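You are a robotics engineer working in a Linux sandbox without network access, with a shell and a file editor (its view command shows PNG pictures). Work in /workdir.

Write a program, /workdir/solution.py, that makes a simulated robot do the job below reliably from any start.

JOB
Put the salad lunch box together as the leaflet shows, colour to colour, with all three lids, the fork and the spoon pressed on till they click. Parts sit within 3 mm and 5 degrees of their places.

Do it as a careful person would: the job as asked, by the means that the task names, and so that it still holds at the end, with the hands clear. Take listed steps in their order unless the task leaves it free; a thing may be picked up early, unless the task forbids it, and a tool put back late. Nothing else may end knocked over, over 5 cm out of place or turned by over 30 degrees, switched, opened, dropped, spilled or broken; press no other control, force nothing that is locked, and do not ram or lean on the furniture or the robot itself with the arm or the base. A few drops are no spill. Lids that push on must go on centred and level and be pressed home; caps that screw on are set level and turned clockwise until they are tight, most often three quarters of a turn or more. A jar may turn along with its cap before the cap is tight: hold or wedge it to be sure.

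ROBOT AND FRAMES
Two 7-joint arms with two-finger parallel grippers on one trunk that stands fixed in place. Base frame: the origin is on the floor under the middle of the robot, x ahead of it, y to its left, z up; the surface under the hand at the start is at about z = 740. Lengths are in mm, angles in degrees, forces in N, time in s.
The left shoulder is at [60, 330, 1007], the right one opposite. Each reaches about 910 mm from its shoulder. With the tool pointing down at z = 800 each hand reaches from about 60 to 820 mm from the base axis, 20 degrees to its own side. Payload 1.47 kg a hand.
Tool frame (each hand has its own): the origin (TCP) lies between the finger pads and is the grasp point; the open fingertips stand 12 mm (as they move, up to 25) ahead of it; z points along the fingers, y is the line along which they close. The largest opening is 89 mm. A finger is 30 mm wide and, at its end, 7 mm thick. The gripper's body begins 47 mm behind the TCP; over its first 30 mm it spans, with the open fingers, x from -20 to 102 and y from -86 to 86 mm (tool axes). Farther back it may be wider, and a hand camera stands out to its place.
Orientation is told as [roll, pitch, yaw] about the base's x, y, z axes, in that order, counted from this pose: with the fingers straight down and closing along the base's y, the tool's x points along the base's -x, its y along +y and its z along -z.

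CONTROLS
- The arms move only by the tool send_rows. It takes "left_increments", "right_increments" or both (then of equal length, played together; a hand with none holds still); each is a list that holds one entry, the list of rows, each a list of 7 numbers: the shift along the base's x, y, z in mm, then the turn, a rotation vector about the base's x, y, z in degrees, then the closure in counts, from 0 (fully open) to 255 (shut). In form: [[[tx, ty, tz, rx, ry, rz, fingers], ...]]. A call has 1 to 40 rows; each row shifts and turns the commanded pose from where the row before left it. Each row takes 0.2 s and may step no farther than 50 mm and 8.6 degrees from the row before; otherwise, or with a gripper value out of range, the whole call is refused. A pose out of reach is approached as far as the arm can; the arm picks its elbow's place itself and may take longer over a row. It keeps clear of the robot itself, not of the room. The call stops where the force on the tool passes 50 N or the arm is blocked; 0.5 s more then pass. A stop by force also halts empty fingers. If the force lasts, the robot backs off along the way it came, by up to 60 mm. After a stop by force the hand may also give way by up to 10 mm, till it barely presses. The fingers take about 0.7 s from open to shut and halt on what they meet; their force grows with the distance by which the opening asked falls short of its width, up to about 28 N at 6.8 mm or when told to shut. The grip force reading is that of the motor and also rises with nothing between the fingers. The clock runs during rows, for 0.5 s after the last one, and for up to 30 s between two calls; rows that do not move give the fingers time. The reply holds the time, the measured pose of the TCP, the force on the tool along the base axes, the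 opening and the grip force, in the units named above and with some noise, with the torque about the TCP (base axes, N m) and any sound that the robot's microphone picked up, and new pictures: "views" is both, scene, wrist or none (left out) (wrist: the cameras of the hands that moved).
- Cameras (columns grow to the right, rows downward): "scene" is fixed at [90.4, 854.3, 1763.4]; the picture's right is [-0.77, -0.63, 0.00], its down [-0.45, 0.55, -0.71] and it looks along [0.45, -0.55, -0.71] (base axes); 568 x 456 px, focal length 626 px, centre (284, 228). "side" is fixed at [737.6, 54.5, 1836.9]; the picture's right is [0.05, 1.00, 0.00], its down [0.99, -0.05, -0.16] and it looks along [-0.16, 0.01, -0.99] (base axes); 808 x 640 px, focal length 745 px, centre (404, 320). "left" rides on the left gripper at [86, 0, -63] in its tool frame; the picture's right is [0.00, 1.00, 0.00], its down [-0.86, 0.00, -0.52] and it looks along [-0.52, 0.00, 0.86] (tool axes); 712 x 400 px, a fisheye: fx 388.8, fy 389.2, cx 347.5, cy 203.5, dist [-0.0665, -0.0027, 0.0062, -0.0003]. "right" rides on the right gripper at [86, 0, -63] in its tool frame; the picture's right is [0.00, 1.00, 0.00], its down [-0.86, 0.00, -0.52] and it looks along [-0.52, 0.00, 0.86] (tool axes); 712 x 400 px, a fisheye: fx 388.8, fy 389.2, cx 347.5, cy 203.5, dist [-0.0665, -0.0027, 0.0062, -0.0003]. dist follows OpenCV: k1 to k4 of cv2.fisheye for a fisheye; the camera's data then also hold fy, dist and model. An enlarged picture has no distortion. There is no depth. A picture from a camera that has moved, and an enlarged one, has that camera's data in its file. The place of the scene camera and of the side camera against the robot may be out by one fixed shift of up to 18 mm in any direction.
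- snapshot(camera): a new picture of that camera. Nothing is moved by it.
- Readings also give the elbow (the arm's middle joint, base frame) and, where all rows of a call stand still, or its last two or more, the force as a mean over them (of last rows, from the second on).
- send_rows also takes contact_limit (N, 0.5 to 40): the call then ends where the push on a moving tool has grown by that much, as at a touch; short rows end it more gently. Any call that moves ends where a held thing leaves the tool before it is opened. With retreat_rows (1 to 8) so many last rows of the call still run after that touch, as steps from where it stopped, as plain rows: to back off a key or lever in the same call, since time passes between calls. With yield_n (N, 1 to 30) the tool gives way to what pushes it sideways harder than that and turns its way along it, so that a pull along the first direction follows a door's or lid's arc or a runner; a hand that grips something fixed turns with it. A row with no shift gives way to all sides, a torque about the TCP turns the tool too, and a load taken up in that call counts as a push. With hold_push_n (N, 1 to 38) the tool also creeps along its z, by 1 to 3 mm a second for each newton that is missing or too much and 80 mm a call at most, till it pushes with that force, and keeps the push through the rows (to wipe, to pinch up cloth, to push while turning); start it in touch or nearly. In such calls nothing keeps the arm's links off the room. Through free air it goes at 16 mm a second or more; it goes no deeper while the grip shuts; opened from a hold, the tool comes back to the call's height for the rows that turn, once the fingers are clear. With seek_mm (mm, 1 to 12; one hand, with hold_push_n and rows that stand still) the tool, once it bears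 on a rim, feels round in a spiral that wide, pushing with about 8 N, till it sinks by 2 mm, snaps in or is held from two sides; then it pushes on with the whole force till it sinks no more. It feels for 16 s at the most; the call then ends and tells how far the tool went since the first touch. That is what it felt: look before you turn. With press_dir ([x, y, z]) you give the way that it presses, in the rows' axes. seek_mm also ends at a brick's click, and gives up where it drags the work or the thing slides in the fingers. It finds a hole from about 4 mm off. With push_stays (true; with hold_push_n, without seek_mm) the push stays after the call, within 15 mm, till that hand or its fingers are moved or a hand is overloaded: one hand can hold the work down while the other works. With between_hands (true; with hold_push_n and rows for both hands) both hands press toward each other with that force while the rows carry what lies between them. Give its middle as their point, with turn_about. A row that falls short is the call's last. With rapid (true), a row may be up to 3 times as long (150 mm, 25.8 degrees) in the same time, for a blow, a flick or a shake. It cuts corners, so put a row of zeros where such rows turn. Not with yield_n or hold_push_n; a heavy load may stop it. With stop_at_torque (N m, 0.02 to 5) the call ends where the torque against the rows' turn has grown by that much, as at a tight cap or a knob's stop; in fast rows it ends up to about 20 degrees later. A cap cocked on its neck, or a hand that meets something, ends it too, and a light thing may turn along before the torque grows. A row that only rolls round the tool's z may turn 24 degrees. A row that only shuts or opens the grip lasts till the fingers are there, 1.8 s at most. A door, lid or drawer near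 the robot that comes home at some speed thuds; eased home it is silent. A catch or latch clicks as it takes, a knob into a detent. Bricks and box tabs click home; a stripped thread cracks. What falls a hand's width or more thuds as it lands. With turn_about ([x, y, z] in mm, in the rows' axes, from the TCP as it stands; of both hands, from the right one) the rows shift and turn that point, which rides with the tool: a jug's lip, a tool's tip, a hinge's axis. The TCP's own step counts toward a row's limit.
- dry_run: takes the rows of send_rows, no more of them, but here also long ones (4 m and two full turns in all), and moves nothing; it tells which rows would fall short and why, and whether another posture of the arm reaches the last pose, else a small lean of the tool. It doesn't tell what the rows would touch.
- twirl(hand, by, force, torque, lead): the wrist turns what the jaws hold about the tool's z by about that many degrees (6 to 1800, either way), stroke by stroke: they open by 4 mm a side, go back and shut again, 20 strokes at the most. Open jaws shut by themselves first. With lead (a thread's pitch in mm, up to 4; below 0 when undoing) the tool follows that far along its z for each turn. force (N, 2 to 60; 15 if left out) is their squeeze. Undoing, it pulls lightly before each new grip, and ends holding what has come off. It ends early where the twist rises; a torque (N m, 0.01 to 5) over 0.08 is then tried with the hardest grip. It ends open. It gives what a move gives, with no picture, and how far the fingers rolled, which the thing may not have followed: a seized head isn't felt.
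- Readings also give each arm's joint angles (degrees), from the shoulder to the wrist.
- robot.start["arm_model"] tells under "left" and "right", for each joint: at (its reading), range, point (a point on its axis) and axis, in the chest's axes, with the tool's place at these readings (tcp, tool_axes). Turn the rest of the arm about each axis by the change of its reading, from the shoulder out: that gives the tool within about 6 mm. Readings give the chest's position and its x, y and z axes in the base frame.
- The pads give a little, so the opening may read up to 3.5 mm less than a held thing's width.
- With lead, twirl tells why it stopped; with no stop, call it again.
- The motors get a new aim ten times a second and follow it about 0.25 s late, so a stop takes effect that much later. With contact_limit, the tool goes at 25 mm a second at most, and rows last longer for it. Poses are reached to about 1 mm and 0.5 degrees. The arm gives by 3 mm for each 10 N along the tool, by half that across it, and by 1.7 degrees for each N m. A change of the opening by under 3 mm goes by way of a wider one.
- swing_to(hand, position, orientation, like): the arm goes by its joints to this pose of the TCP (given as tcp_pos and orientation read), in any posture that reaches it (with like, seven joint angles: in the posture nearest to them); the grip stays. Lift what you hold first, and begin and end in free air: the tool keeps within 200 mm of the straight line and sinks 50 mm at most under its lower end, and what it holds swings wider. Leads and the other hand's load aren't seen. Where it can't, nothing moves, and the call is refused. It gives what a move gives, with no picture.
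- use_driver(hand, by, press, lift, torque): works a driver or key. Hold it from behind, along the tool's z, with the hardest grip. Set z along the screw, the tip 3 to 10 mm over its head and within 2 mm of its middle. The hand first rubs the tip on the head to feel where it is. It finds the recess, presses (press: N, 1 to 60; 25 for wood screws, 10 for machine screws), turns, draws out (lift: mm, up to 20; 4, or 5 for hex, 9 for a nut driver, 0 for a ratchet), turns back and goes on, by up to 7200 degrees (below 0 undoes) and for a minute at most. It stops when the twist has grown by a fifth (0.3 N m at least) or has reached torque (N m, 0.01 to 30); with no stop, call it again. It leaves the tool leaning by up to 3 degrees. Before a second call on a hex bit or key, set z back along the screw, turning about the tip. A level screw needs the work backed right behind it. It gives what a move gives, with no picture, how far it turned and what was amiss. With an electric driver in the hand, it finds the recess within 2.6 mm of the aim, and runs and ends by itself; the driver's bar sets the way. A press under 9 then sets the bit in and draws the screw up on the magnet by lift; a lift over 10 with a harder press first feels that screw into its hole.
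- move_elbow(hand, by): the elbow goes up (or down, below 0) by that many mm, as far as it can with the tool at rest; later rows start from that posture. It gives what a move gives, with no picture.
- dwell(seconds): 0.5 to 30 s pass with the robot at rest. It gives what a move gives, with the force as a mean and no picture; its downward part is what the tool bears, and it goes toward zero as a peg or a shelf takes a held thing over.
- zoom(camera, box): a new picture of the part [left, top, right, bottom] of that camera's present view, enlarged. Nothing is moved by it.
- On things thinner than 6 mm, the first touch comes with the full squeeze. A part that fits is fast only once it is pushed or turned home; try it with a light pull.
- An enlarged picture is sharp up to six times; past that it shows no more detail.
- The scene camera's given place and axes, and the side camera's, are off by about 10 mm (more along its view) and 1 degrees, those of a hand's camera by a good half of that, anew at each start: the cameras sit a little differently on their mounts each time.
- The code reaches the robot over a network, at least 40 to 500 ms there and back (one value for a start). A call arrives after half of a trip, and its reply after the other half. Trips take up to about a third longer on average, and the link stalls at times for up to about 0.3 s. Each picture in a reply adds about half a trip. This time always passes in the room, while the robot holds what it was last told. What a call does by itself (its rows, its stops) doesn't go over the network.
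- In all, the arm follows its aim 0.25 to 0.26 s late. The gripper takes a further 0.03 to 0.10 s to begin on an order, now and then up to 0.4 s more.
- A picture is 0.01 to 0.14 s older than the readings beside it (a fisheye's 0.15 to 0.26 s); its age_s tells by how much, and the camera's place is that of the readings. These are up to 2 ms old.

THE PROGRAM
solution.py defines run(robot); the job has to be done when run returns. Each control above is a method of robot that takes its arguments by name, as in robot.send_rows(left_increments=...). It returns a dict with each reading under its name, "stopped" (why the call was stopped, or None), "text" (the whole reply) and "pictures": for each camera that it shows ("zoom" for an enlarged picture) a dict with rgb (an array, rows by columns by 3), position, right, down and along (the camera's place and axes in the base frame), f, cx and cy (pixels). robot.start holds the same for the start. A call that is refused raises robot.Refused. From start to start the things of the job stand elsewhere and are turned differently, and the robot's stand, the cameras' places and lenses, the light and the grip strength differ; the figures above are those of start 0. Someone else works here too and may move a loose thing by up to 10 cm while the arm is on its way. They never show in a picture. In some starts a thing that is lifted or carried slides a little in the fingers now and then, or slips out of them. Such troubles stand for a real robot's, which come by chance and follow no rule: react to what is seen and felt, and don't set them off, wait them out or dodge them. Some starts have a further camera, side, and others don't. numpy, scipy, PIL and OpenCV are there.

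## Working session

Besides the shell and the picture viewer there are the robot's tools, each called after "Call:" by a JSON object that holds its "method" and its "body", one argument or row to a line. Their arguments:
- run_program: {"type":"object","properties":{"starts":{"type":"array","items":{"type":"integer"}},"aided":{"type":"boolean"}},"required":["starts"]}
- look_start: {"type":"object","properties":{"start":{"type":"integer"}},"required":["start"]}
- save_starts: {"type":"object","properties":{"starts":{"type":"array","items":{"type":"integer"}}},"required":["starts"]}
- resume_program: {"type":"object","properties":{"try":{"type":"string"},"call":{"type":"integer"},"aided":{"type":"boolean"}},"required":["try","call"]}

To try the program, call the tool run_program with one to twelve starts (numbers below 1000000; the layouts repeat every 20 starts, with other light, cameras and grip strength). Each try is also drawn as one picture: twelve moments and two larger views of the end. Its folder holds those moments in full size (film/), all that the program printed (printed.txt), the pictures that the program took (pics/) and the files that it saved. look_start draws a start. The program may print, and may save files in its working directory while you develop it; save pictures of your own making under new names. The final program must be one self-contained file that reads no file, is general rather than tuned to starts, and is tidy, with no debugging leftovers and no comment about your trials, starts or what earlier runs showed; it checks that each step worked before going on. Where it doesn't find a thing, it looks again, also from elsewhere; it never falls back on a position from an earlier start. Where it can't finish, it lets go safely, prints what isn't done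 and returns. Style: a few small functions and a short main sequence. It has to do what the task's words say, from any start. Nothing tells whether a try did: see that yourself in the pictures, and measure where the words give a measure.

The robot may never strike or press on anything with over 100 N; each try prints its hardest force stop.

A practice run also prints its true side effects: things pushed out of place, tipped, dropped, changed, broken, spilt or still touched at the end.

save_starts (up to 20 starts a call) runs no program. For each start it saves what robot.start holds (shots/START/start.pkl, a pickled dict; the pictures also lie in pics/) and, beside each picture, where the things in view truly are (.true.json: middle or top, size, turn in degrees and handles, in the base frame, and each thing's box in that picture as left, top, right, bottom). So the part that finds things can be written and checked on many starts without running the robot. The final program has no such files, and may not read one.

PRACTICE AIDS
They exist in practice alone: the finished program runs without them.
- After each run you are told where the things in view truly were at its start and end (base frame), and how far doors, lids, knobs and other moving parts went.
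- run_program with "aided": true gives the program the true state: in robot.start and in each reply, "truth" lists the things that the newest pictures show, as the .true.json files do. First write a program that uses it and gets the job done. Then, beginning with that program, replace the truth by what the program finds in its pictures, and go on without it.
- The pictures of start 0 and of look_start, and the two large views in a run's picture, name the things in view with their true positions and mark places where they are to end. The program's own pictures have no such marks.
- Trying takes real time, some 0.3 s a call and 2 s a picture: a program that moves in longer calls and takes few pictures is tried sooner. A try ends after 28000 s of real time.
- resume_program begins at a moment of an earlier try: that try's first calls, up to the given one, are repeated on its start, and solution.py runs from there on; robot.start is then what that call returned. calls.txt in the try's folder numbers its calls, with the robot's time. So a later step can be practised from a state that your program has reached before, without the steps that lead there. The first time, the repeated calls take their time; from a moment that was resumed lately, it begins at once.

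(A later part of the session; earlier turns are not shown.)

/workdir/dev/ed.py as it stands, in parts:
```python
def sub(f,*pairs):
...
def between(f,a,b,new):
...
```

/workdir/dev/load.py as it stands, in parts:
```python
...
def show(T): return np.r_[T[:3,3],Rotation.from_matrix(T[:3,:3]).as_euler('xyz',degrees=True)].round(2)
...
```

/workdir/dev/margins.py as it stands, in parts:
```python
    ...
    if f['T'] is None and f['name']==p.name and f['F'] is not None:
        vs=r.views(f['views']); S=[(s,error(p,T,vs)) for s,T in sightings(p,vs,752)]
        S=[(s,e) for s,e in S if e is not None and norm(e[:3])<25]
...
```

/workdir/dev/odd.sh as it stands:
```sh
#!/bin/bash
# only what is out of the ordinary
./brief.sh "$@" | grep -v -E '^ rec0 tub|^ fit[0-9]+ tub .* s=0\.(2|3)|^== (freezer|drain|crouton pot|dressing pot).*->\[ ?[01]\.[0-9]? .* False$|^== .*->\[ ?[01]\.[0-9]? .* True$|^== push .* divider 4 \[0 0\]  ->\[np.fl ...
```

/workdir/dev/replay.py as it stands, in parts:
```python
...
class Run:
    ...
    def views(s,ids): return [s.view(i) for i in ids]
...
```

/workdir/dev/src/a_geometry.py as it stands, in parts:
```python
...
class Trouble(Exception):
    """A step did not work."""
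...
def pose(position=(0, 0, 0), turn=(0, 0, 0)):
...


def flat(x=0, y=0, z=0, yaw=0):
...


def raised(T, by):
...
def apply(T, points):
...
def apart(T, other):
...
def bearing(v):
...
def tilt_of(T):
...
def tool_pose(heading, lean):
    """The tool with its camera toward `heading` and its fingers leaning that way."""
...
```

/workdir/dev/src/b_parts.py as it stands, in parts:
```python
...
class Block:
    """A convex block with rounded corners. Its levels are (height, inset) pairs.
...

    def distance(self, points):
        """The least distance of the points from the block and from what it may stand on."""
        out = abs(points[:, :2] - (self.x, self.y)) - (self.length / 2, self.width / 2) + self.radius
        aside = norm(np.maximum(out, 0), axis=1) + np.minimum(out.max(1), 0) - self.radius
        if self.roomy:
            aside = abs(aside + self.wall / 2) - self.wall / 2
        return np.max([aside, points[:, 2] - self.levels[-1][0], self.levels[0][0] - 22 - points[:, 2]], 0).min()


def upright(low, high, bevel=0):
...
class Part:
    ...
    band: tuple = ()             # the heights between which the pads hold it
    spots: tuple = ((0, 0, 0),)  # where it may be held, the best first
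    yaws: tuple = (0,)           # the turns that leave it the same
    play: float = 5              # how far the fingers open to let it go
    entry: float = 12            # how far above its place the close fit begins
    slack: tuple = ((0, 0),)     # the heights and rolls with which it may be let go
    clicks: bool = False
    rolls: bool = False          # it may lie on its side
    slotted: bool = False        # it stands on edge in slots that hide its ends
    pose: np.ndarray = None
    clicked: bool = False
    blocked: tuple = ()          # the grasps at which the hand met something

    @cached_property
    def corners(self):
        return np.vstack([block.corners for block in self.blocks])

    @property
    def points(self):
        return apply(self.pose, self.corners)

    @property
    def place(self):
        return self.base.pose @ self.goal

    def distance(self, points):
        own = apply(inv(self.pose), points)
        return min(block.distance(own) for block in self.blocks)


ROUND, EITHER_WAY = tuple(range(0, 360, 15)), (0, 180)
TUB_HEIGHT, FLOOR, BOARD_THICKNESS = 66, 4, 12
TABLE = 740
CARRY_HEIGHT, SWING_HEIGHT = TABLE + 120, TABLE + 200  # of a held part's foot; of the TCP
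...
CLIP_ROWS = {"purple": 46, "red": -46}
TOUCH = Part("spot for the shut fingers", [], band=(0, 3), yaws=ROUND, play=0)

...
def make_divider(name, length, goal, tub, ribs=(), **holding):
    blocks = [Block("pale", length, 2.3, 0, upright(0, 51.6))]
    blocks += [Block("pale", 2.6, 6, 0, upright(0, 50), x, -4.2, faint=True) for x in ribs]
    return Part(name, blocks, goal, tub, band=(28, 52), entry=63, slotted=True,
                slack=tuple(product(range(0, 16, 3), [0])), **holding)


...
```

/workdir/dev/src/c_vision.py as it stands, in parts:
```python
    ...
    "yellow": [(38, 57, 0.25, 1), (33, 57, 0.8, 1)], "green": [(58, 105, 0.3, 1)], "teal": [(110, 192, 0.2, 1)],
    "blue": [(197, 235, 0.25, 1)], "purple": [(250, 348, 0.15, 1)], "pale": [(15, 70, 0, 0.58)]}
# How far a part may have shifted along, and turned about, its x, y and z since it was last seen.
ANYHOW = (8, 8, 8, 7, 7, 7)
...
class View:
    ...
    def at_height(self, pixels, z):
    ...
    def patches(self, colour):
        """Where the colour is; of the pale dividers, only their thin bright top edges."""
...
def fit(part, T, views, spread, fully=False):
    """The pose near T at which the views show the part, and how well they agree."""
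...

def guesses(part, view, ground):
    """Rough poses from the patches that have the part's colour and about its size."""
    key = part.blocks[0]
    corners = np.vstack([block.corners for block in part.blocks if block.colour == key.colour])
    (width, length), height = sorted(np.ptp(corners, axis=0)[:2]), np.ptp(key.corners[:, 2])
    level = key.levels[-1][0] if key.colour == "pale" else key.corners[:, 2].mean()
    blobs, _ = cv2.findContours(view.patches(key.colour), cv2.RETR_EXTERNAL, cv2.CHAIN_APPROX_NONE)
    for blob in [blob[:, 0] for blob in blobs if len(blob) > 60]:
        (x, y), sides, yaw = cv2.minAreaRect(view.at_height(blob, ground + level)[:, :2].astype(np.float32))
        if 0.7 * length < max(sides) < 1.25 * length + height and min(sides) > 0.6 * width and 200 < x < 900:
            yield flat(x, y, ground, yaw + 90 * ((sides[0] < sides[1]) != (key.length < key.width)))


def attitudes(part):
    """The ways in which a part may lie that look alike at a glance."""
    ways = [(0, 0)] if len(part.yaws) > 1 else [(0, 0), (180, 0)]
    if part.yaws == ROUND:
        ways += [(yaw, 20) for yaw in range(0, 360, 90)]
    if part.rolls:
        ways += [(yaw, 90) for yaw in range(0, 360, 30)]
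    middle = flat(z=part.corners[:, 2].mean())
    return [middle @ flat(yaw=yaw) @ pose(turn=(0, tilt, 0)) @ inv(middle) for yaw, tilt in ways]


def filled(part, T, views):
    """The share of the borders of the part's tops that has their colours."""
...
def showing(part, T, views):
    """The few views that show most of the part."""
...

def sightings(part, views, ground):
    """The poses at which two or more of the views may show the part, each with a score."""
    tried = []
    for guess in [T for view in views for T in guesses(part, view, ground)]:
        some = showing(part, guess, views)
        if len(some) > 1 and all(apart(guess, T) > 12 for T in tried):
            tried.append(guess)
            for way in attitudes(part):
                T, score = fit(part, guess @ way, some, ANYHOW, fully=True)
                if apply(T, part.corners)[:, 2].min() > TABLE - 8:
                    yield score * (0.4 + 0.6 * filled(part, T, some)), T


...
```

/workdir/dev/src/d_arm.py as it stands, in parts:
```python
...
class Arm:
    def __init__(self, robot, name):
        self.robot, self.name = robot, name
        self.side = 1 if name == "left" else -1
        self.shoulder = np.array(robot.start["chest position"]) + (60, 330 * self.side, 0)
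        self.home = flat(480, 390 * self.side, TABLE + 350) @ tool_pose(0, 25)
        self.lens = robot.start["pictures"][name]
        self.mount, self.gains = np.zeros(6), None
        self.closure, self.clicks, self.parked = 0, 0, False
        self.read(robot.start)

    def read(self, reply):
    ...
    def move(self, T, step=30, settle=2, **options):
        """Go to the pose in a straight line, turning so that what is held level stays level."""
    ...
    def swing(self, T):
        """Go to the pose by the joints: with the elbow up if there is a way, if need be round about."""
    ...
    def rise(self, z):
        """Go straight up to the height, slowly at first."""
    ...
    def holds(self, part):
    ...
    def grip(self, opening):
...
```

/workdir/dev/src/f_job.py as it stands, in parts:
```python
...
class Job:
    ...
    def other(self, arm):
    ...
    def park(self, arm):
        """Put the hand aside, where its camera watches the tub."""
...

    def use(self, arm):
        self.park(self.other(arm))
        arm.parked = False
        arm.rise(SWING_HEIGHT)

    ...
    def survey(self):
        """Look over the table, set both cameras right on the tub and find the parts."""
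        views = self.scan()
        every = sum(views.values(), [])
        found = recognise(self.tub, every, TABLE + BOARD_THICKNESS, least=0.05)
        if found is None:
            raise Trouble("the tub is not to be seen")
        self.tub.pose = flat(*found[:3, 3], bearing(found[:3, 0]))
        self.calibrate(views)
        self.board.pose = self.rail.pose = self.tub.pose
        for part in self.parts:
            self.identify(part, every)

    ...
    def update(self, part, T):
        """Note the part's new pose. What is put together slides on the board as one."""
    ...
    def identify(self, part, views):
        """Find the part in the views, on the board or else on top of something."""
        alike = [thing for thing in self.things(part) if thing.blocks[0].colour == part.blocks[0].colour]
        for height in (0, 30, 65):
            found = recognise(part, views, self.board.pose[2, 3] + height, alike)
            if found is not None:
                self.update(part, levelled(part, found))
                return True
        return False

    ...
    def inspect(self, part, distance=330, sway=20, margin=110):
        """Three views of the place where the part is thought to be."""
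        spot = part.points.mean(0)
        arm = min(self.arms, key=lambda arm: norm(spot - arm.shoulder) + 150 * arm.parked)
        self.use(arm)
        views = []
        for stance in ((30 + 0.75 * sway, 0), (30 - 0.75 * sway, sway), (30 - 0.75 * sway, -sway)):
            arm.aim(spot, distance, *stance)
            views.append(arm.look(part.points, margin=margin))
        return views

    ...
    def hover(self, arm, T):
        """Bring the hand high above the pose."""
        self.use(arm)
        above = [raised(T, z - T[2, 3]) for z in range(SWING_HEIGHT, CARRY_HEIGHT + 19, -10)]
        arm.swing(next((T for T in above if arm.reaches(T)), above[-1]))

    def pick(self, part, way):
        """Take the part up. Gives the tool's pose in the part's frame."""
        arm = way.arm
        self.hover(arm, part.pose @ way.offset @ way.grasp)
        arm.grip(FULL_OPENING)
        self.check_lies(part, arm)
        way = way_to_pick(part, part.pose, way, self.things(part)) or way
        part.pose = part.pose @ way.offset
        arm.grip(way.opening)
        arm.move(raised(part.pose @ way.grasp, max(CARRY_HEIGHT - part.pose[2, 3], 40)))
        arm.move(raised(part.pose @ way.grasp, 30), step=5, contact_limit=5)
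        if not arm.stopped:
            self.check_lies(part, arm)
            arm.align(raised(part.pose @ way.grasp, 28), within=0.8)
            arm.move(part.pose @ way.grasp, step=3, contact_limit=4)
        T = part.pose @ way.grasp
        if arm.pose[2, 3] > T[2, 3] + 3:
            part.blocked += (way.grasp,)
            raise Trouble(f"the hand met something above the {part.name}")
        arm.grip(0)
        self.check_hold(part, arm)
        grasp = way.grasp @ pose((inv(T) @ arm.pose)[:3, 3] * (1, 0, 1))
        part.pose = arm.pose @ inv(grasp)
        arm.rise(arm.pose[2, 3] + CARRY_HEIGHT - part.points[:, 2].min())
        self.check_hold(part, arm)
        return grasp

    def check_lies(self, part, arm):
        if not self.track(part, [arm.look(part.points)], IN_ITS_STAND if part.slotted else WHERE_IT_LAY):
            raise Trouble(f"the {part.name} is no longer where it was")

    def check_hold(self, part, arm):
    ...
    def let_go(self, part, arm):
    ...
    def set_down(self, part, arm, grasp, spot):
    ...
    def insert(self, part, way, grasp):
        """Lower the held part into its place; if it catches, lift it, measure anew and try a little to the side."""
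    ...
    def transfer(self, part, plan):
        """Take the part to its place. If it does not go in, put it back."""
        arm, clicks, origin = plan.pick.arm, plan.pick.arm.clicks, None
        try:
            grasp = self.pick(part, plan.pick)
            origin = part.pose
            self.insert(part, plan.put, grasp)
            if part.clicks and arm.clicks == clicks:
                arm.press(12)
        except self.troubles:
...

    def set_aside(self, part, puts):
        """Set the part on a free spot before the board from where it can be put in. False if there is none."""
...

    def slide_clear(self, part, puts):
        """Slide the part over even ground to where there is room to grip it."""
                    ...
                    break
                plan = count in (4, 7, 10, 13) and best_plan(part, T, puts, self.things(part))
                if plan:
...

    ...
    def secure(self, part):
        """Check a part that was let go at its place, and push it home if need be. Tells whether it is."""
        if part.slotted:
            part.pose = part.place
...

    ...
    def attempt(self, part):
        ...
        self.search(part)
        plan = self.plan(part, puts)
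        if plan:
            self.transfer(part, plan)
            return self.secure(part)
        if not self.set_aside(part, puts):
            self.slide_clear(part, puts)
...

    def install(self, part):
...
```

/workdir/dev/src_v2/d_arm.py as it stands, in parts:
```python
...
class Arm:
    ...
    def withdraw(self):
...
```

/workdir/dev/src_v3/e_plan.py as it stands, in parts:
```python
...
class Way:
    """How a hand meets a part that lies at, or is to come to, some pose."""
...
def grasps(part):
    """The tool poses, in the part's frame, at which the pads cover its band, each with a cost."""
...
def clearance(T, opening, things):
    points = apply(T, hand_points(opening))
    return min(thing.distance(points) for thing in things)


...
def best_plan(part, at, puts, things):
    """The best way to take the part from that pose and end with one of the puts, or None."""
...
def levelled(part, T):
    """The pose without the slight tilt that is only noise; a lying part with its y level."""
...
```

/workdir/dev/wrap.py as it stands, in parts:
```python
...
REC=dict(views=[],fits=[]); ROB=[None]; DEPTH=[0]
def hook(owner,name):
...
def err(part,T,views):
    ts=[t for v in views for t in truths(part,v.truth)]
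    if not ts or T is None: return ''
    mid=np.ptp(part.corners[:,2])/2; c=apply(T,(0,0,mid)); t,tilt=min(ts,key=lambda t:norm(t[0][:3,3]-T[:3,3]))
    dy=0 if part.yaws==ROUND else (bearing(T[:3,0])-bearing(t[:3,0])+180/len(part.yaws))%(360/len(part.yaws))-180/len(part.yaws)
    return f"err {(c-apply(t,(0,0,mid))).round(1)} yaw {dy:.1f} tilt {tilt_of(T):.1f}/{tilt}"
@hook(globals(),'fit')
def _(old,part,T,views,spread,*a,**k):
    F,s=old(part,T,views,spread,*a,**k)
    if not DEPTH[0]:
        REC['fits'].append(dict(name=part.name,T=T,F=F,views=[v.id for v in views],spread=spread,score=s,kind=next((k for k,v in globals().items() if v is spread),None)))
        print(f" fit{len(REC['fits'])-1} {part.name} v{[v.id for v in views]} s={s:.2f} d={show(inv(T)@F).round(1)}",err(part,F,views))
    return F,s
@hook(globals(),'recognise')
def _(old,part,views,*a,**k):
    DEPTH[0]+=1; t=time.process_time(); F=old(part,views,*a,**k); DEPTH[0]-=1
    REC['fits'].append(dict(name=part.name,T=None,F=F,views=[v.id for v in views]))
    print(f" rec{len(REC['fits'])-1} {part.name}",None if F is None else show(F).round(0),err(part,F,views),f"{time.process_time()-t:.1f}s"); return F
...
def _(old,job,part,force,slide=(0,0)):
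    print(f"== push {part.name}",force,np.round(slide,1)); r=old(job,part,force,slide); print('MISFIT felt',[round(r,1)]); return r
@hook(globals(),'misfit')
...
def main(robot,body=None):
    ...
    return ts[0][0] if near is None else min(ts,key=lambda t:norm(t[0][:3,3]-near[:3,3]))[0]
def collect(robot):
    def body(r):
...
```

View /tmp/m.png

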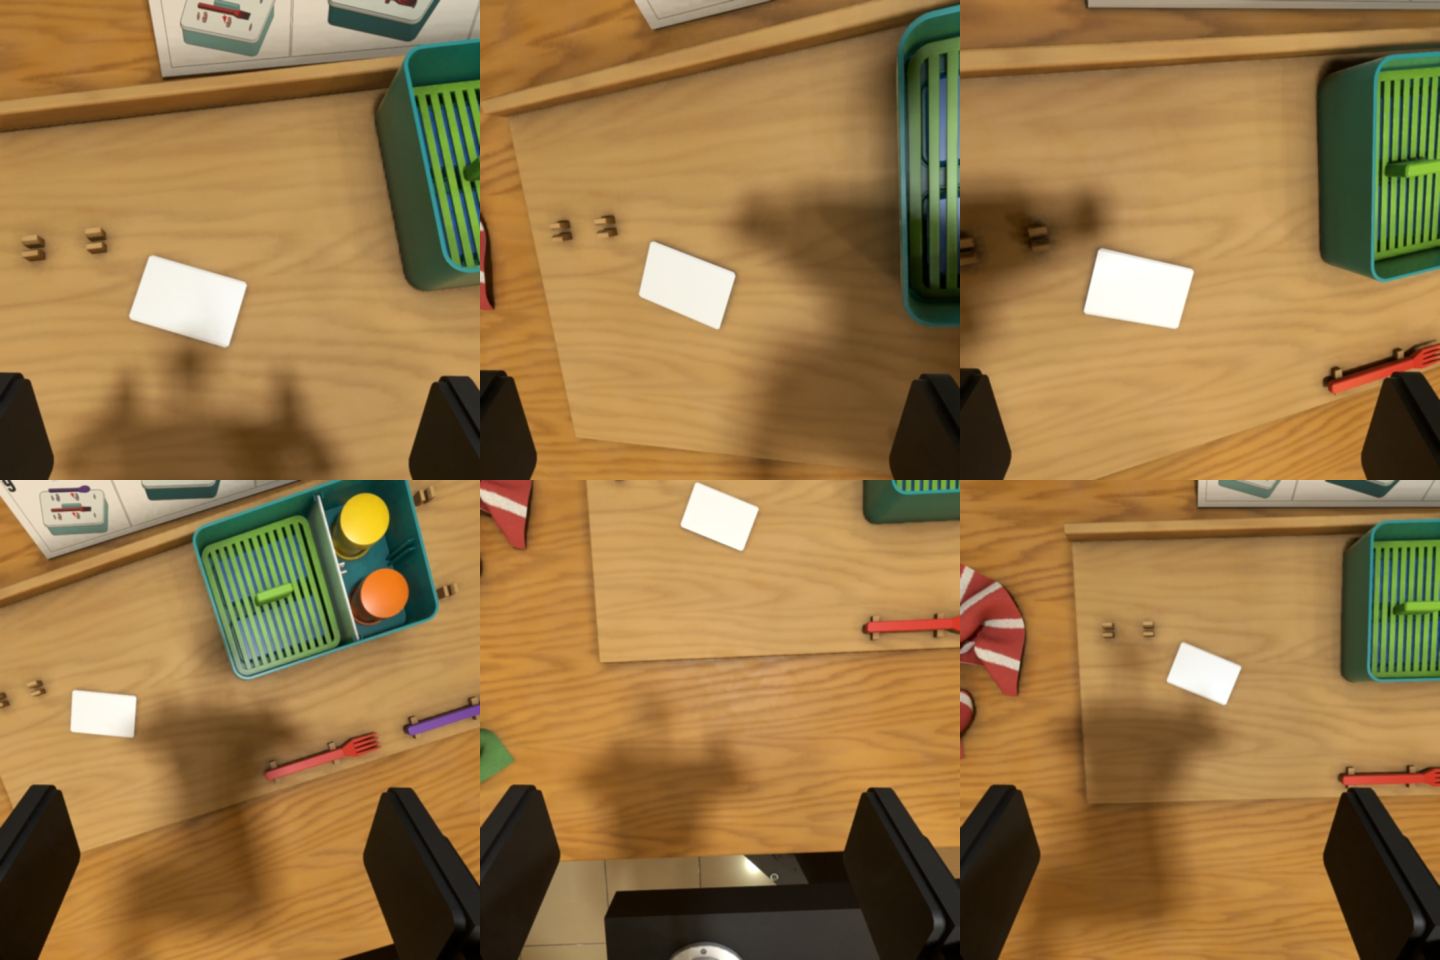

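```bash
cd /workdir/dev; cat proxy.py; cat > tmpa.py <<'E'
from ed import *
sub('src/b_parts.py',
('''    slotted: bool = False        # it stands on edge in slots that hide its ends
''','''    plate: "Part" = None         # a divider, which stands on edge in slots, as it is when it has fallen flat
'''),
('''    return Part(name, blocks, goal, tub, band=(28, 52), entry=63, slotted=True,
''','''    plate = Part(name, [Block("white", length, 51.6, 1, upright(0, 3))], width=52, band=(0, 3),
                 spots=((length / 2 - 4, 0, 0),), yaws=EITHER_WAY, play=10)
    return Part(name, blocks, goal, tub, band=(28, 52), entry=63, plate=plate,
'''),
('''TOUCH = Part(''','''FALLEN = pose((0, 25.8, 1.5), (90, 0, 0))  # a divider's frame in that of its plate
TOUCH = Part('''),
('''    def distance(self, points):
        own =''','''    @property
    def fallen(self):
        return self.plate is not None and tilt_of(self.pose) > 30

    def distance(self, points):
        own ='''))
sub('src/e_plan.py',('part.slotted','part.plate'))
sub('src/c_vision.py',
('''"pale": [(15, 70, 0, 0.58)]}''','''"pale": [(15, 70, 0, 0.58)],
    "white": [(0, 360, 0, 0.3)]}'''))
between('src/c_vision.py','def guesses(','def attitudes(','''def guesses(part, views, ground):
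    """Rough poses at that height, from the patches that have the part's colour and about its size."""
    key = part.blocks[0]
    corners = np.vstack([block.corners for block in part.blocks if block.colour == key.colour])
    (width, length), height = sorted(np.ptp(corners, axis=0)[:2]), np.ptp(key.corners[:, 2])
    level = key.levels[-1][0] if key.colour == "pale" else key.corners[:, 2].mean()
    for view in views:
        blobs, _ = cv2.findContours(view.patches(key.colour), cv2.RETR_EXTERNAL, cv2.CHAIN_APPROX_NONE)
        for blob in [blob[:, 0] for blob in blobs if len(blob) > 60]:
            (x, y), sides, yaw = cv2.minAreaRect(view.at_height(blob, ground + level)[:, :2].astype(np.float32))
            if 0.7 * length < max(sides) < 1.25 * length + height and min(sides) > 0.6 * width and 200 < x < 900:
                yield flat(x, y, ground, yaw + 90 * ((sides[0] < sides[1]) != (key.length < key.width)))


''')
s=open('src/c_vision.py').read(); s=s[:s.index('def sightings(')]+'''def sightings(part, views, rough):
    """The poses near the rough ones at which two or more of the views may show the part, each with a score."""
    tried = []
    for guess in rough:
        some = showing(part, guess, views)
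        if len(some) > 1 and all(apart(guess, T) > 12 for T in tried):
            tried.append(guess)
            for way in attitudes(part):
                T, score = fit(part, guess @ way, some, ANYHOW, fully=True)
                if apply(T, part.corners)[:, 2].min() > TABLE - 8:
                    yield score * (0.4 + 0.6 * filled(part, T, some)), T


def recognise(part, views, rough, others=(), least=0.27):
    """The likeliest pose of the part that is not one of the other things, or None."""
    top = [(0, 0, part.corners[:, 2].max())]
    free = [(score, T) for score, T in sightings(part, views, rough)
            if all(thing.distance(apply(T, top)) > 2.5 for thing in others)]
    return max(free + [(least, None)], key=lambda sighting: sighting[0])[1]


'''; open('src/c_vision.py','w').write(s)
sub('src/d_arm.py',
('''        self.lens = robot''','''        self.offer = flat(560, 70 * self.side, TABLE + 190) @ tool_pose(-25 * self.side, 90) @ flat(yaw=-90 * self.side)
        self.lens = robot'''),
('self.closure, self.clicks, self.parked = 0, 0, False','self.closure, self.clicks, self.parked, self.offers = 0, 0, False, False'))
sub('src/f_job.py',
('recognise(self.tub, every, TABLE + BOARD_THICKNESS, least=0.05)','recognise(self.tub, every, guesses(self.tub, every, TABLE + BOARD_THICKNESS), least=0.05)'),
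('''        for height in (0, 30, 65):
            found = recognise(part, views, self.board.pose[2, 3] + height, alike)
            if found is not None:
                self.update(part, levelled(part, found))
                return True
''','''        for height, shape in product((0, 30, 65), filter(None, (part, part.plate))):
            found = recognise(shape, views, guesses(shape, views, self.board.pose[2, 3] + height), alike)
            if found is not None:
                self.update(part, levelled(shape, found) @ (FALLEN if shape is part.plate else flat()))
                return True
'''),
('''    def use(self, arm):
        self.park(self.other(arm))
''','''    def use(self, arm):
        if not self.other(arm).offers:
            self.park(self.other(arm))
'''),
('norm(spot - arm.shoulder) + 150 * arm.parked)','(arm.offers, norm(spot - arm.shoulder) + 150 * arm.parked))'),
('for z in range(SWING_HEIGHT, CARRY_HEIGHT + 19, -10)]','for z in np.arange(max(SWING_HEIGHT, T[2, 3] + 80), CARRY_HEIGHT + 19, -10)]'),
('''        part.pose = arm.pose @ inv(grasp)
        arm.rise(arm.pose[2, 3] + CARRY''','''        part.pose = arm.pose @ inv(grasp)
        if self.other(arm).offers:
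            self.withdraw(self.other(arm))
        arm.rise(arm.pose[2, 3] + CARRY'''),
('IN_ITS_STAND if part.slotted','IN_ITS_STAND if part.plate'),
('        if part.slotted:','        if part.plate:'),
('''            origin = part.pose
''','''            origin = part.pose if part.pose[2, 3] < CARRY_HEIGHT else part.place
'''),
('''    def set_aside(self''','''    def withdraw(self, arm):
        """Give up what the hand holds out, and get out of the way."""
        arm.grip(arm.opening + 12)
        arm.move(arm.pose @ flat(z=-60), step=10)
        arm.move(flat(0, 150 * arm.side, 40) @ arm.pose)
        arm.offers = False
        self.park(arm)

    def hand_over(self, part, way, puts):
        """Take up a fallen divider by its edges and hold it out upright, for the other hand to put it in."""
        plate, giver, grasp = part.plate, way.arm, None
        try:
            grasp = self.pick(plate, way)
            giver.rise(SWING_HEIGHT + 50)
            giver.swing(raised(giver.offer, 50))
            giver.move(giver.offer)
            giver.offers = True
            held = giver.pose @ inv(grasp)
            part.pose = flat(*held[:3, 3] - (0, 0, plate.width / 2), bearing(held[:3, 0]))
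            self.check_hold(plate, giver)
            seen = recognise(part, self.inspect(part, 260, 14, 40), [part.pose])
            puts = [put for put in puts if put.arm is not giver]
            plan = seen is not None and best_plan(part, seen, puts, [make_hand(giver.pose)])
            if not plan:
                raise Trouble(f"the other hand cannot take the {part.name}")
            part.pose = seen
            self.transfer(part, plan)
        finally:
            giver.offers = False
            if grasp is not None and giver.holds(plate):
                self.hover(giver, plate.pose @ grasp)
                self.set_down(plate, giver, grasp, plate.pose)
            if not giver.parked:
                self.let_go(plate, giver)

    def recover(self, part, puts):
        """Put a fallen divider in, or else slide it to where it can be gripped. Tells whether it is in its place."""
        plate, things = part.plate, self.things(part, self.board)
        plate.pose, part.pose = part.pose @ inv(FALLEN), None
        offers = [Way(3 * cost, arm, grasp, flat(), 0) for (cost, grasp), arm in product(grasps(plate), self.arms)
                  if any(put.arm is not arm for put in puts)]
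        plan = best_plan(plate, plate.pose, offers, things)
        if not plan:
            self.slide_clear(plate, offers)
            return False
        self.hand_over(part, plan.pick, puts)
        return self.secure(part)

    def set_aside(self'''),
('''        plan = self.plan(part, puts)
        if plan:''','''        if part.fallen:
            return self.recover(part, puts)
        plan = self.plan(part, puts)
        if plan:'''),
('''        if not self.set_aside(part, puts):''','''        if not part.plate and not self.set_aside(part, puts):'''))
sub('src/e_plan.py',('''    return min(thing.distance(points) for thing in things)''','''    return min((thing.distance(points) for thing in things), default=100)'''))
sub('src/f_job.py',('best_plan(part, T, puts, self.things(part))','best_plan(part, T, puts, others)'))
sub('margins.py',('sightings(p,vs,752)','sightings(p,vs,guesses(p,vs,752))'))
between('wrap.py',"@hook(globals(),'fit')","@hook(globals(),'recognise')",'''FITS=[]
@hook(globals(),'fit')
def _(old,*a,**k):
    r=old(*a,**k); FITS.append(r); return r
@hook(Job,'track')
def _(old,job,part,views,spread,*a,**k):
    T=part.pose; FITS.clear(); ok=old(job,part,views,spread,*a,**k); F,s=max(FITS,key=lambda f:f[1]-apart(f[0],T)/200)
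    REC['fits'].append(dict(name=part.name,T=T,F=F,views=[v.id for v in views],spread=spread,score=s,kind=next((k for k,v in globals().items() if v is spread),None)))
    print(f" fit{len(REC['fits'])-1} {part.name} v{[v.id for v in views]} s={s:.2f} d={show(inv(T)@F).round(1)}",err(part,F,views))
    return ok
''')
sub('wrap.py',("    if not ts or T is None: return ''\n","    if not ts or T is None: return ''\n    if part.blocks[0].colour=='white': return 'PLATE '+str([(t['centre'],t['yaw'],t['tilt']) for t in views[0].truth if t['name']==part.name])\n"),
("print('MISFIT felt',[round(r,1)])","print('MISFIT felt',[round(float(r),1)])"))
s=open('wrap.py').read(); s=s[:s.index('def collect')]+'''
DROPS={}
@hook(Job,'carry')
def _(old,job,part,arm,grasp,to):
    """practice only: let go on the way, to try the recovery"""
    if DROPS.get(part.name) and part.blocks[0].colour!='white':
        share=DROPS[part.name].pop(0); T=raised(to,CARRY_HEIGHT-to[2,3])@grasp
        shift=np.array(share) if isinstance(share,tuple) else (T-arm.pose)[:3,3]*share
        arm.move(flat(*shift)@arm.pose,settle=0); arm.grip(arm.opening+8); arm.grip(0); print('== DROPPED',part.name,share)
        part.pose=arm.pose@inv(grasp); part.pose[2,3]=job.board.pose[2,3]; job.check_hold(part,arm)
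    return old(job,part,arm,grasp,to)
def only(names,drops):
    def body(r):
        DROPS.update(drops); job=Job(r); job.survey()
        for part in job.parts:
            if any(n in part.name for n in names):
                try: job.install(part)
                except Trouble as e: print(e)
    return lambda robot:main(robot,body)
'''; open('wrap.py','w').write(s)
E
python3 tmpa.py; sed -i 's/\\\[np.float64\\(-?0/\\[-?0/' odd.sh; grep -n slotted src/*; cat > ../solution.py <<'E'
import sys; sys.path.insert(0,'/workdir/dev')
from wrap import *
run=only(['divider'],{'long divider':[(-90,-30,0)],'short divider':[(-60,-60,0)]})
E
python3 plans.py 3 | tail -3
```

```text
import sys,pickle,numpy as np,time,cv2
class Proxy:
    """logs every call; keeps the newest truth"""
    def __init__(s,robot,quiet=True):
        s._r=robot; s.start=robot.start; s.Refused=robot.Refused; s.truth=robot.start.get('truth'); s.n=0; s.log=[]; s.last=dict(robot.start)
        s.f=open('out.txt','w',buffering=1); s.stdout=sys.stdout
        if quiet: sys.stdout=s.f
        np.set_printoptions(suppress=True,linewidth=200,precision=2)
    def __getattr__(s,k):
        fn=getattr(s._r,k)
        def call(**a):
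            s.n+=1
            try: r=fn(**a)
            except s.Refused as e:
                print('   #',s.n,k,'REFUSED',e,file=s.f); raise
            if r.get('truth'): s.truth=r['truth']
            s.last.update(r)
            if k in('send_rows','swing_to','dwell'):
                h=a.get('hand') or ('left' if 'left_increments' in a else 'right')
                extra=[l for l in r['text'].split('\n') if not l.startswith(('t:','left_','right_','chest','truth','left joints','right joints')) and l.strip()]
                o={x:y for x,y in a.items() if x not in('left_increments','right_increments','hand','position','orientation','like')}
                print('   #',s.n,k[:4],h[0],r['t'],r[h+'_tcp_pos'],r[h+'_orientation'],'F',r.get(h+'_mean force',r[h+'_contact_force']),'M',r[h+'_ft_torque'],'w',r[h+'_width'],r[h+'_grasp_force'],'q',[round(q) for q in r[h+'_joint angles']],o or '',' | '.join(extra).replace('the force on the tool changed by as much as was asked; the commanded pose now lies on the row\'s line, as far along as the tool got','LIMIT')[:300],file=s.f)
            return r
        return call
3.0 l26 l18 l5 l15 r4 r11 l11 r7 l31 r16 r25 l7 13s
3.1 l16 l28 6s
```

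Call:
{"method": "run_program", "body": {
  "starts": [62,63,69],
  "aided": true
}}

```text
start 62: the program ran to its end; ended at 223 s after 119 calls; force stops 0; side effects: none; picture: runs/018_start62/film.png
truly, at the start (base frame, mm): freezer pack middle [702.0, 282.0, 761.0], turned 0.0 degrees; freezer pack middle [702.0, 364.0, 761.0], turned 0.0 degrees; drain grid middle [539.0, 474.0, 765.0], turned -19.0 degrees; long divider middle [679.0, -50.0, 778.0], turned -90.0 degrees; short divider middle [667.0, 477.0, 778.0], turned 0.0 degrees; dressing pot middle [710.0, 432.0, 774.0], turned -167.0 degrees; crouton pot middle [428.0, 159.0, 762.0], turned -81.0 degrees; dressing lid middle [388.0, 43.0, 747.0], turned -38.0 degrees; crouton lid middle [484.0, 293.0, 759.0], turned 159.0 degrees; lunch box lid middle [623.0, -281.0, 767.0], turned 146.0 degrees; lunch fork middle [479.0, 149.0, 764.0], turned -90.0 degrees; lunch spoon middle [479.0, -31.0, 764.0], turned -90.0 degrees; lunch board middle [617.0, 112.0, 759.0], turned -90.0 degrees; lunch tub middle [677.0, 112.0, 785.0], turned -90.0 degrees
truly, at the end (base frame, mm): freezer pack middle [702.0, 282.0, 761.0], turned 0.0 degrees; freezer pack middle [702.0, 364.0, 761.0], turned 0.0 degrees; drain grid middle [539.0, 474.0, 765.0], turned -19.0 degrees; long divider middle [589.0, -109.0, 756.0], turned 43.0 degrees; short divider middle [667.0, 477.0, 778.0], turned 0.0 degrees; dressing pot middle [710.0, 432.0, 774.0], turned -167.0 degrees; crouton pot middle [428.0, 159.0, 762.0], turned -81.0 degrees; dressing lid middle [388.0, 43.0, 747.0], turned -38.0 degrees; crouton lid middle [484.0, 293.0, 759.0], turned 159.0 degrees; lunch box lid middle [623.0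, -281.0, 767.0], turned 146.0 degrees; lunch fork middle [479.0, 149.0, 764.0], turned -90.0 degrees; lunch spoon middle [479.0, -31.0, 764.0], turned -90.0 degrees; lunch tub middle [677.0, 112.0, 785.0], turned -90.0 degrees; lunch board middle [617.0, 112.0, 759.0], turned -90.0 degrees; red striped towel middle [605.0, 732.0, 759.0], its own corners [[580.0, 819.0, 753.0], [514.0, 699.0, 741.0], [592.0, 623.0, 742.0], [779.0, 771.0, 742.0]], 31% lying open; lunch leaflet middle [907.0, 68.0, 873.0], turned -91.0 degrees

start 63: the program ran to its end; ended at 507 s after 243 calls; force stops 0; side effects: none; picture: runs/018_start63/film.png
truly, at the start (base frame, mm): freezer pack middle [702.0, 182.0, 761.0], turned 0.0 degrees; freezer pack middle [702.0, 264.0, 761.0], turned 0.0 degrees; drain grid middle [506.0, 327.0, 765.0], turned -175.0 degrees; long divider middle [679.0, -150.0, 778.0], turned -90.0 degrees; short divider middle [667.0, 377.0, 778.0], turned 0.0 degrees; dressing pot middle [409.0, -89.0, 762.0], turned 54.0 degrees; crouton pot middle [412.0, 109.0, 762.0], turned 28.0 degrees; dressing lid middle [549.0, 157.0, 759.0], turned -4.0 degrees; crouton lid middle [542.0, -88.0, 759.0], turned -90.0 degrees; lunch box lid middle [632.0, -347.0, 767.0], turned -32.0 degrees; lunch fork middle [479.0, 49.0, 764.0], turned -90.0 degrees; lunch spoon middle [479.0, -131.0, 764.0], turned -90.0 degrees; lunch board middle [617.0, 12.0, 759.0], turned -90.0 degrees; lunch tub middle [677.0, 12.0, 785.0], turned -90.0 degrees
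truly, at the end (base frame, mm): freezer pack middle [702.0, 182.0, 761.0], turned 0.0 degrees; freezer pack middle [702.0, 264.0, 761.0], turned 0.0 degrees; drain grid middle [506.0, 327.0, 765.0], turned -175.0 degrees; long divider middle [679.0, -17.0, 782.0], turned -90.0 degrees; short divider middle [679.0, -55.0, 782.0], turned 0.0 degrees; dressing pot middle [409.0, -89.0, 762.0], turned 54.0 degrees; crouton pot middle [412.0, 109.0, 762.0], turned 28.0 degrees; dressing lid middle [549.0, 157.0, 759.0], turned -4.0 degrees; crouton lid middle [542.0, -88.0, 759.0], turned -90.0 degrees; lunch box lid middle [632.0, -347.0, 767.0], turned -32.0 degrees; lunch fork middle [479.0, 49.0, 764.0], turned -90.0 degrees; lunch spoon middle [479.0, -131.0, 764.0], turned -90.0 degrees; lunch tub middle [678.0, 11.0, 785.0], turned -90.0 degrees; lunch board middle [617.0, 12.0, 759.0], turned -90.0 degrees; lunch leaflet middle [900.0, 111.0, 873.0], turned -90.0 degrees; red striped towel middle [605.0, 632.0, 759.0], its own corners [[580.0, 719.0, 753.0], [514.0, 599.0, 741.0], [592.0, 523.0, 742.0], [778.0, 671.0, 742.0]], 31% lying open

start 69: the program ran to its end; ended at 305 s after 189 calls; force stops 0; side effects: none; picture: runs/018_start69/film.png
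truly, at the start (base frame, mm): freezer pack middle [752.0, 182.0, 761.0], turned 0.0 degrees; freezer pack middle [752.0, 264.0, 761.0], turned 0.0 degrees; drain grid middle [526.0, 324.0, 765.0], turned -10.0 degrees; long divider middle [729.0, -150.0, 778.0], turned -90.0 degrees; short divider middle [717.0, 377.0, 778.0], turned 0.0 degrees; dressing pot middle [660.0, 323.0, 774.0], turned 177.0 degrees; crouton pot middle [724.0, -208.0, 774.0], turned -60.0 degrees; dressing lid middle [478.0, 184.0, 753.0], turned 163.0 degrees; crouton lid middle [435.0, -39.0, 747.0], turned 140.0 degrees; lunch box lid middle [697.0, -390.0, 767.0], turned 12.0 degrees; lunch fork middle [529.0, 49.0, 764.0], turned -90.0 degrees; lunch spoon middle [529.0, -131.0, 764.0], turned -90.0 degrees; lunch board middle [667.0, 12.0, 759.0], turned -90.0 degrees; lunch tub middle [727.0, 12.0, 785.0], turned -90.0 degrees
truly, at the end (base frame, mm): freezer pack middle [752.0, 182.0, 761.0], turned 0.0 degrees; freezer pack middle [752.0, 264.0, 761.0], turned 0.0 degrees; drain grid middle [526.0, 324.0, 765.0], turned -10.0 degrees; long divider middle [727.0, -17.0, 782.0], turned -90.0 degrees; short divider middle [610.0, 319.0, 755.0], turned -10.0 degrees; dressing pot middle [659.0, 320.0, 774.0], turned 176.0 degrees; crouton pot middle [724.0, -208.0, 774.0], turned -60.0 degrees; dressing lid middle [478.0, 184.0, 753.0], turned 163.0 degrees; crouton lid middle [435.0, -39.0, 747.0], turned 140.0 degrees; lunch box lid middle [697.0, -390.0, 767.0], turned 12.0 degrees; lunch fork middle [529.0, 49.0, 764.0], turned -90.0 degrees; lunch spoon middle [529.0, -131.0, 764.0], turned -90.0 degrees; red striped towel middle [655.0, 631.0, 759.0], its own corners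 [[630.0, 719.0, 753.0], [564.0, 599.0, 741.0], [642.0, 523.0, 742.0], [828.0, 671.0, 742.0]], 31% lying open; green napkin middle [400.0, 683.0, 760.0], its own corners [[421.0, 668.0, 740.0], [383.0, 562.0, 741.0], [446.0, 643.0, 751.0], [382.0, 827.0, 741.0]], 18% lying open
```

```bash
cd /workdir/dev; for s in 63 62 69; do echo "--- $s"; grep -v -E '^   #[^R]*$|^ rec([0-9]|1[0-2]) ' ../runs/018_start$s/out.txt | sed 's/  */ /g' | cut -c1-170 | head -60; done
```

```text
--- 63
 cal [ 0.92 4.59 -14.32 0.34 -0.14 0.22] [ 4.92 5.21 6.23 -0.53 -0.24 -0.12] [677. 11.55 751.68 0. 0. -0.09]
 rec13 long divider [ 679. -148. 752. -4. 0. -0.] err [-0.3 0.2 0.2] yaw -0.1 tilt 3.5/3 0.4s
== long divider right cost 6 lean 10 put [0. 0. 0. 0.]
 fit14 long divider v[27] s=0.42 d=[ 0. -1.1 -0. 0. -0. 0.1] err [-0.2 -0. 0.2] yaw -0.0 tilt 0.0/3
 fit15 long divider v[28] s=0.39 d=[ 0. 0.2 -0. 0.1 -0. -0. ] err [-0.2 0.1 0.2] yaw -0.0 tilt 0.1/3
== DROPPED long divider (-90, -30, 0)
the long divider is not in the hand
 rec16 long divider [ 589. -177. 752. 8. 0. -0.] err [-0.3 0.1 1. ] yaw -0.4 tilt 8.1/8 0.3s
== long divider right cost 5 lean 10 put [0. 0. 0. 0.]
 fit17 long divider v[32] s=0.54 d=[ 0. -0.6 -0. 1. -0. 0.1] err [-0.3 -2.9 0.9] yaw -0.3 tilt 1.0/8
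 fit18 long divider v[33] s=0.47 d=[-0. 0.4 0. 0. 0. -0.1] err [-0.3 -2.5 0.9] yaw -0.4 tilt 1.0/8
 fit19 long divider v[34, 35] s=0.57 d=[ 0.1 -0.3 0.2 -0. -0.2 -0.3] err [-0.6 0.1 0.6] yaw -0.2 tilt 0.3/0
 fit20 tub v[34, 35] s=0.76 d=[ 0.2 0.2 0. 0. -0. -0. ] err [ 0.2 -0.3 -0.3] yaw -0.1 tilt 0.0/0
 fit21 long divider v[36, 37] s=0.57 d=[0.1 0. 0.3 0.1 0.1 0.1] err [-0.1 -0. 0.1] yaw -0.3 tilt 0.5/0
 fit22 tub v[36, 37] s=0.75 d=[ 0.7 -0.2 0. 0. -0. 0.4] err [-0.2 0.5 -0.3] yaw 0.3 tilt 0.0/0
== push long divider 4 [0 0]
MISFIT felt [-0.1]
 rec23 short divider [667. 376. 752. 0. 1. 90.] err [-0.1 -0.4 -0.3] yaw -0.1 tilt 0.9/0 0.2s
== short divider left cost 15 lean 20 put [ 0. 0. 0. 180.]
 fit24 short divider v[41] s=0.76 d=[-0. -0.4 0.1 -0.9 0. 0. ] err [ 0. -0.2 -0.3] yaw -0.1 tilt 0.9/0
 fit25 short divider v[42] s=0.72 d=[-0. -0.6 0. -0.3 0. -0. ] err [ 0.5 -0.2 -0.3] yaw -0.1 tilt 1.2/0
== DROPPED short divider (-60, -60, 0)
the short divider is not in the hand
 rec26 short divider [611. 318. 752. 0. 0. 90.] err [-0.1 -0.4 0.4] yaw -0.2 tilt 0.2/0 0.2s
== short divider left cost 15 lean 20 put [ 0. 0. 0. 180.]
 fit27 short divider v[46] s=0.69 d=[ 0. 0.3 0. 0.7 -0. -0. ] err [-0.1 -0.4 0.5] yaw -0.2 tilt 0.7/0
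 fit28 short divider v[47] s=0.63 d=[-0. -0.5 0. -0.4 0. -0. ] err [-0.4 -0.4 0.5] yaw -0.2 tilt 1.1/0
 fit29 short divider v[48, 49] s=0.53 d=[ 1.1 0.4 -0.5 0.3 -0.7 -0.1] err [-0.1 -1. 0.2] yaw 0.1 tilt 1.0/0
 fit30 tub v[48, 49] s=0.62 d=[ 0.6 -0.2 -0. 0. 0. -0. ] err [ 0.4 0.3 -0.3] yaw 0.3 tilt 0.0/0
== push short divider 4 [0 0]
MISFIT felt [0.4]
--- 62
 cal [-4.3 -0.36 -4.06 0.08 -0.59 0.26] [ 3.93 -2.46 3.4 -0.07 0.09 -0.31] [677.17 111.85 751.86 0. 0. 0.02]
 rec13 long divider [679. -48. 753. -4. -0. 0.] err [0.1 0.2 0.6] yaw 0.0 tilt 3.8/3 0.4s
== long divider right cost 10 lean 20 put [0. 0. 0. 0.]
 fit14 long divider v[27] s=0.43 d=[ 0. 0.9 -0. 0.1 -0. -0. ] err [0.1 2. 0.5] yaw -0.0 tilt 0.1/3
 fit15 long divider v[28] s=0.46 d=[ 0. 0.3 -0. 0.1 -0. -0.2] err [0.1 2.3 0.5] yaw -0.2 tilt 0.1/3
== DROPPED long divider (-90, -30, 0)
the long divider is not in the hand
 rec16 long divider None 0.1s
 rec17 long divider [ 589. -109. 758. -0. 0. 180.] PLATE [([589.0, -109.0, 756.0], 43.0, 90)] 0.3s
Traceback (most recent call last):
 File "/workdir/dev/wrap.py", line 56, in main
 try: (body or run)(r)
 ~~~~~~~~~~~~~^^^
 File "/workdir/dev/wrap.py", line 79, in body
 try: job.install(part)
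 ~~~~~~~~~~~^^^^^^
 File "/workdir/dev/src/f_job.py", line 416, in install
 if self.attempt(part):
 ~~~~~~~~~~~~^^^^^^
 File "/workdir/dev/src/f_job.py", line 404, in attempt
 return self.recover(part, puts)
 ~~~~~~~~~~~~^^^^^^^^^^^^
 File "/workdir/dev/src/f_job.py", line 307, in recover
 plan = best_plan(plate, plate.pose, offers, things)
 File "/workdir/dev/src/e_plan.py", line 84, in best_plan
 pick = way_to_pick(part, at, put, things)
 File "/workdir/dev/src/e_plan.py", line 75, in way_to_pick
 across = max(0, -put.arm.side * (at[1, 3] - part.place[1, 3]) - 100)
 ^^^^^^^^^^
 File "/workdir/dev/src/b_parts.py", line 85, in place
 return self.base.pose @ self.goal
 ^^^^^^^^^^^^^^
AttributeError: 'NoneType' object has no attribute 'pose'
--- 69
 cal [ 0.03 -1.05 8.93 0.29 -0.31 -0.32] [-4.68 -2.96 -4.8 -0.17 0.17 -0.12] [726.95 11.51 751.81 0. 0. -0.14]
 rec13 long divider [ 729. -148. 752. -4. -0. -0.] err [-0.1 0.1 0.2] yaw -0.1 tilt 3.5/3 0.4s
== long divider right cost 9 lean 20 put [0. 0. 0. 0.]
 fit14 long divider v[27] s=0.64 d=[ 0. -1.5 0. -0.1 -0. -0.1] err [-0.2 -0.5 0.2] yaw -0.2 tilt 0.1/3
 fit15 long divider v[28] s=0.59 d=[ 0. 0.2 0. -0.2 -0. 0.1] err [-0.1 -0.3 0.2] yaw -0.1 tilt 0.2/3
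== DROPPED long divider (-90, -30, 0)
the long divider is not in the hand
 rec16 long divider [ 638. -178. 753. 8. 0. -0.] err [ 0.1 -0.8 1.3] yaw -0.1 tilt 7.6/8 0.3s
== long divider right cost 8 lean 20 put [0. 0. 0. 0.]
 fit17 long divider v[32] s=0.64 d=[ 0. -1.6 -0. -0.2 -0. -0. ] err [ 0.1 -4.2 1.2] yaw -0.1 tilt 0.2/8
 fit18 long divider v[33] s=0.51 d=[ 0. -0.1 0. -0. -0. 0.1] err [ 0.1 -4.3 1.2] yaw -0.0 tilt 0.2/8
 fit19 long divider v[34, 35] s=0.50 d=[-0. 0. -0.3 0.1 0.1 -0.1] err [-0.2 -0.2 0.7] yaw -0.1 tilt 0.3/0
 fit20 tub v[34, 35] s=0.71 d=[-0.1 0.2 0. -0. -0. 0. ] err [-0.2 -0.3 -0.2] yaw -0.1 tilt 0.0/0
== push long divider 4 [0 0]
MISFIT felt [0.1]
 rec21 short divider [717. 377. 752. 0. -0. 90.] err [-0.1 -0.4 0.1] yaw -0.2 tilt 0.2/0 0.3s
== short divider left cost 30 lean 40 put [ 0. 0. 0. 180.]
 fit22 short divider v[39] s=0.74 d=[-0. -0.3 -0. 0. 0. 0. ] err [ 0.2 -0.4 0.1] yaw -0.1 tilt 0.0/0
 fit23 short divider v[40] s=0.75 d=[ 0. -0.4 -0. 0. -0. 0. ] err [ 0.6 -0.4 0.1] yaw -0.1 tilt 0.0/0
== DROPPED short divider (-60, -60, 0)
the short divider is not in the hand
 rec24 short divider None 0.2s
 rec25 short divider [610. 319. 754. 2. -1. 93.] PLATE [([610.0, 319.0, 755.0], -10.0, 87)] 0.1s
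Traceback (most recent call last):
 File "/workdir/dev/wrap.py", line 56, in main
 try: (body or run)(r)
 ~~~~~~~~~~~~~^^^
 File "/workdir/dev/wrap.py", line 79, in body
 try: job.install(part)
 ~~~~~~~~~~~^^^^^^
 File "/workdir/dev/src/f_job.py", line 416, in install
 if self.attempt(part):
 ~~~~~~~~~~~~^^^^^^
 File "/workdir/dev/src/f_job.py", line 404, in attempt
 return self.recover(part, puts)
 ~~~~~~~~~~~~^^^^^^^^^^^^
 File "/workdir/dev/src/f_job.py", line 307, in recover
 plan = best_plan(plate, plate.pose, offers, things)
 File "/workdir/dev/src/e_plan.py", line 84, in best_plan
 pick = way_to_pick(part, at, put, things)
 File "/workdir/dev/src/e_plan.py", line 75, in way_to_pick
 across = max(0, -put.arm.side * (at[1, 3] - part.place[1, 3]) - 100)
 ^^^^^^^^^^
 File "/workdir/dev/src/b_parts.py", line 85, in place
 return self.base.pose @ self.goal
 ^^^^^^^^^^^^^^
AttributeError: 'NoneType' object has no attribute 'pose'
```

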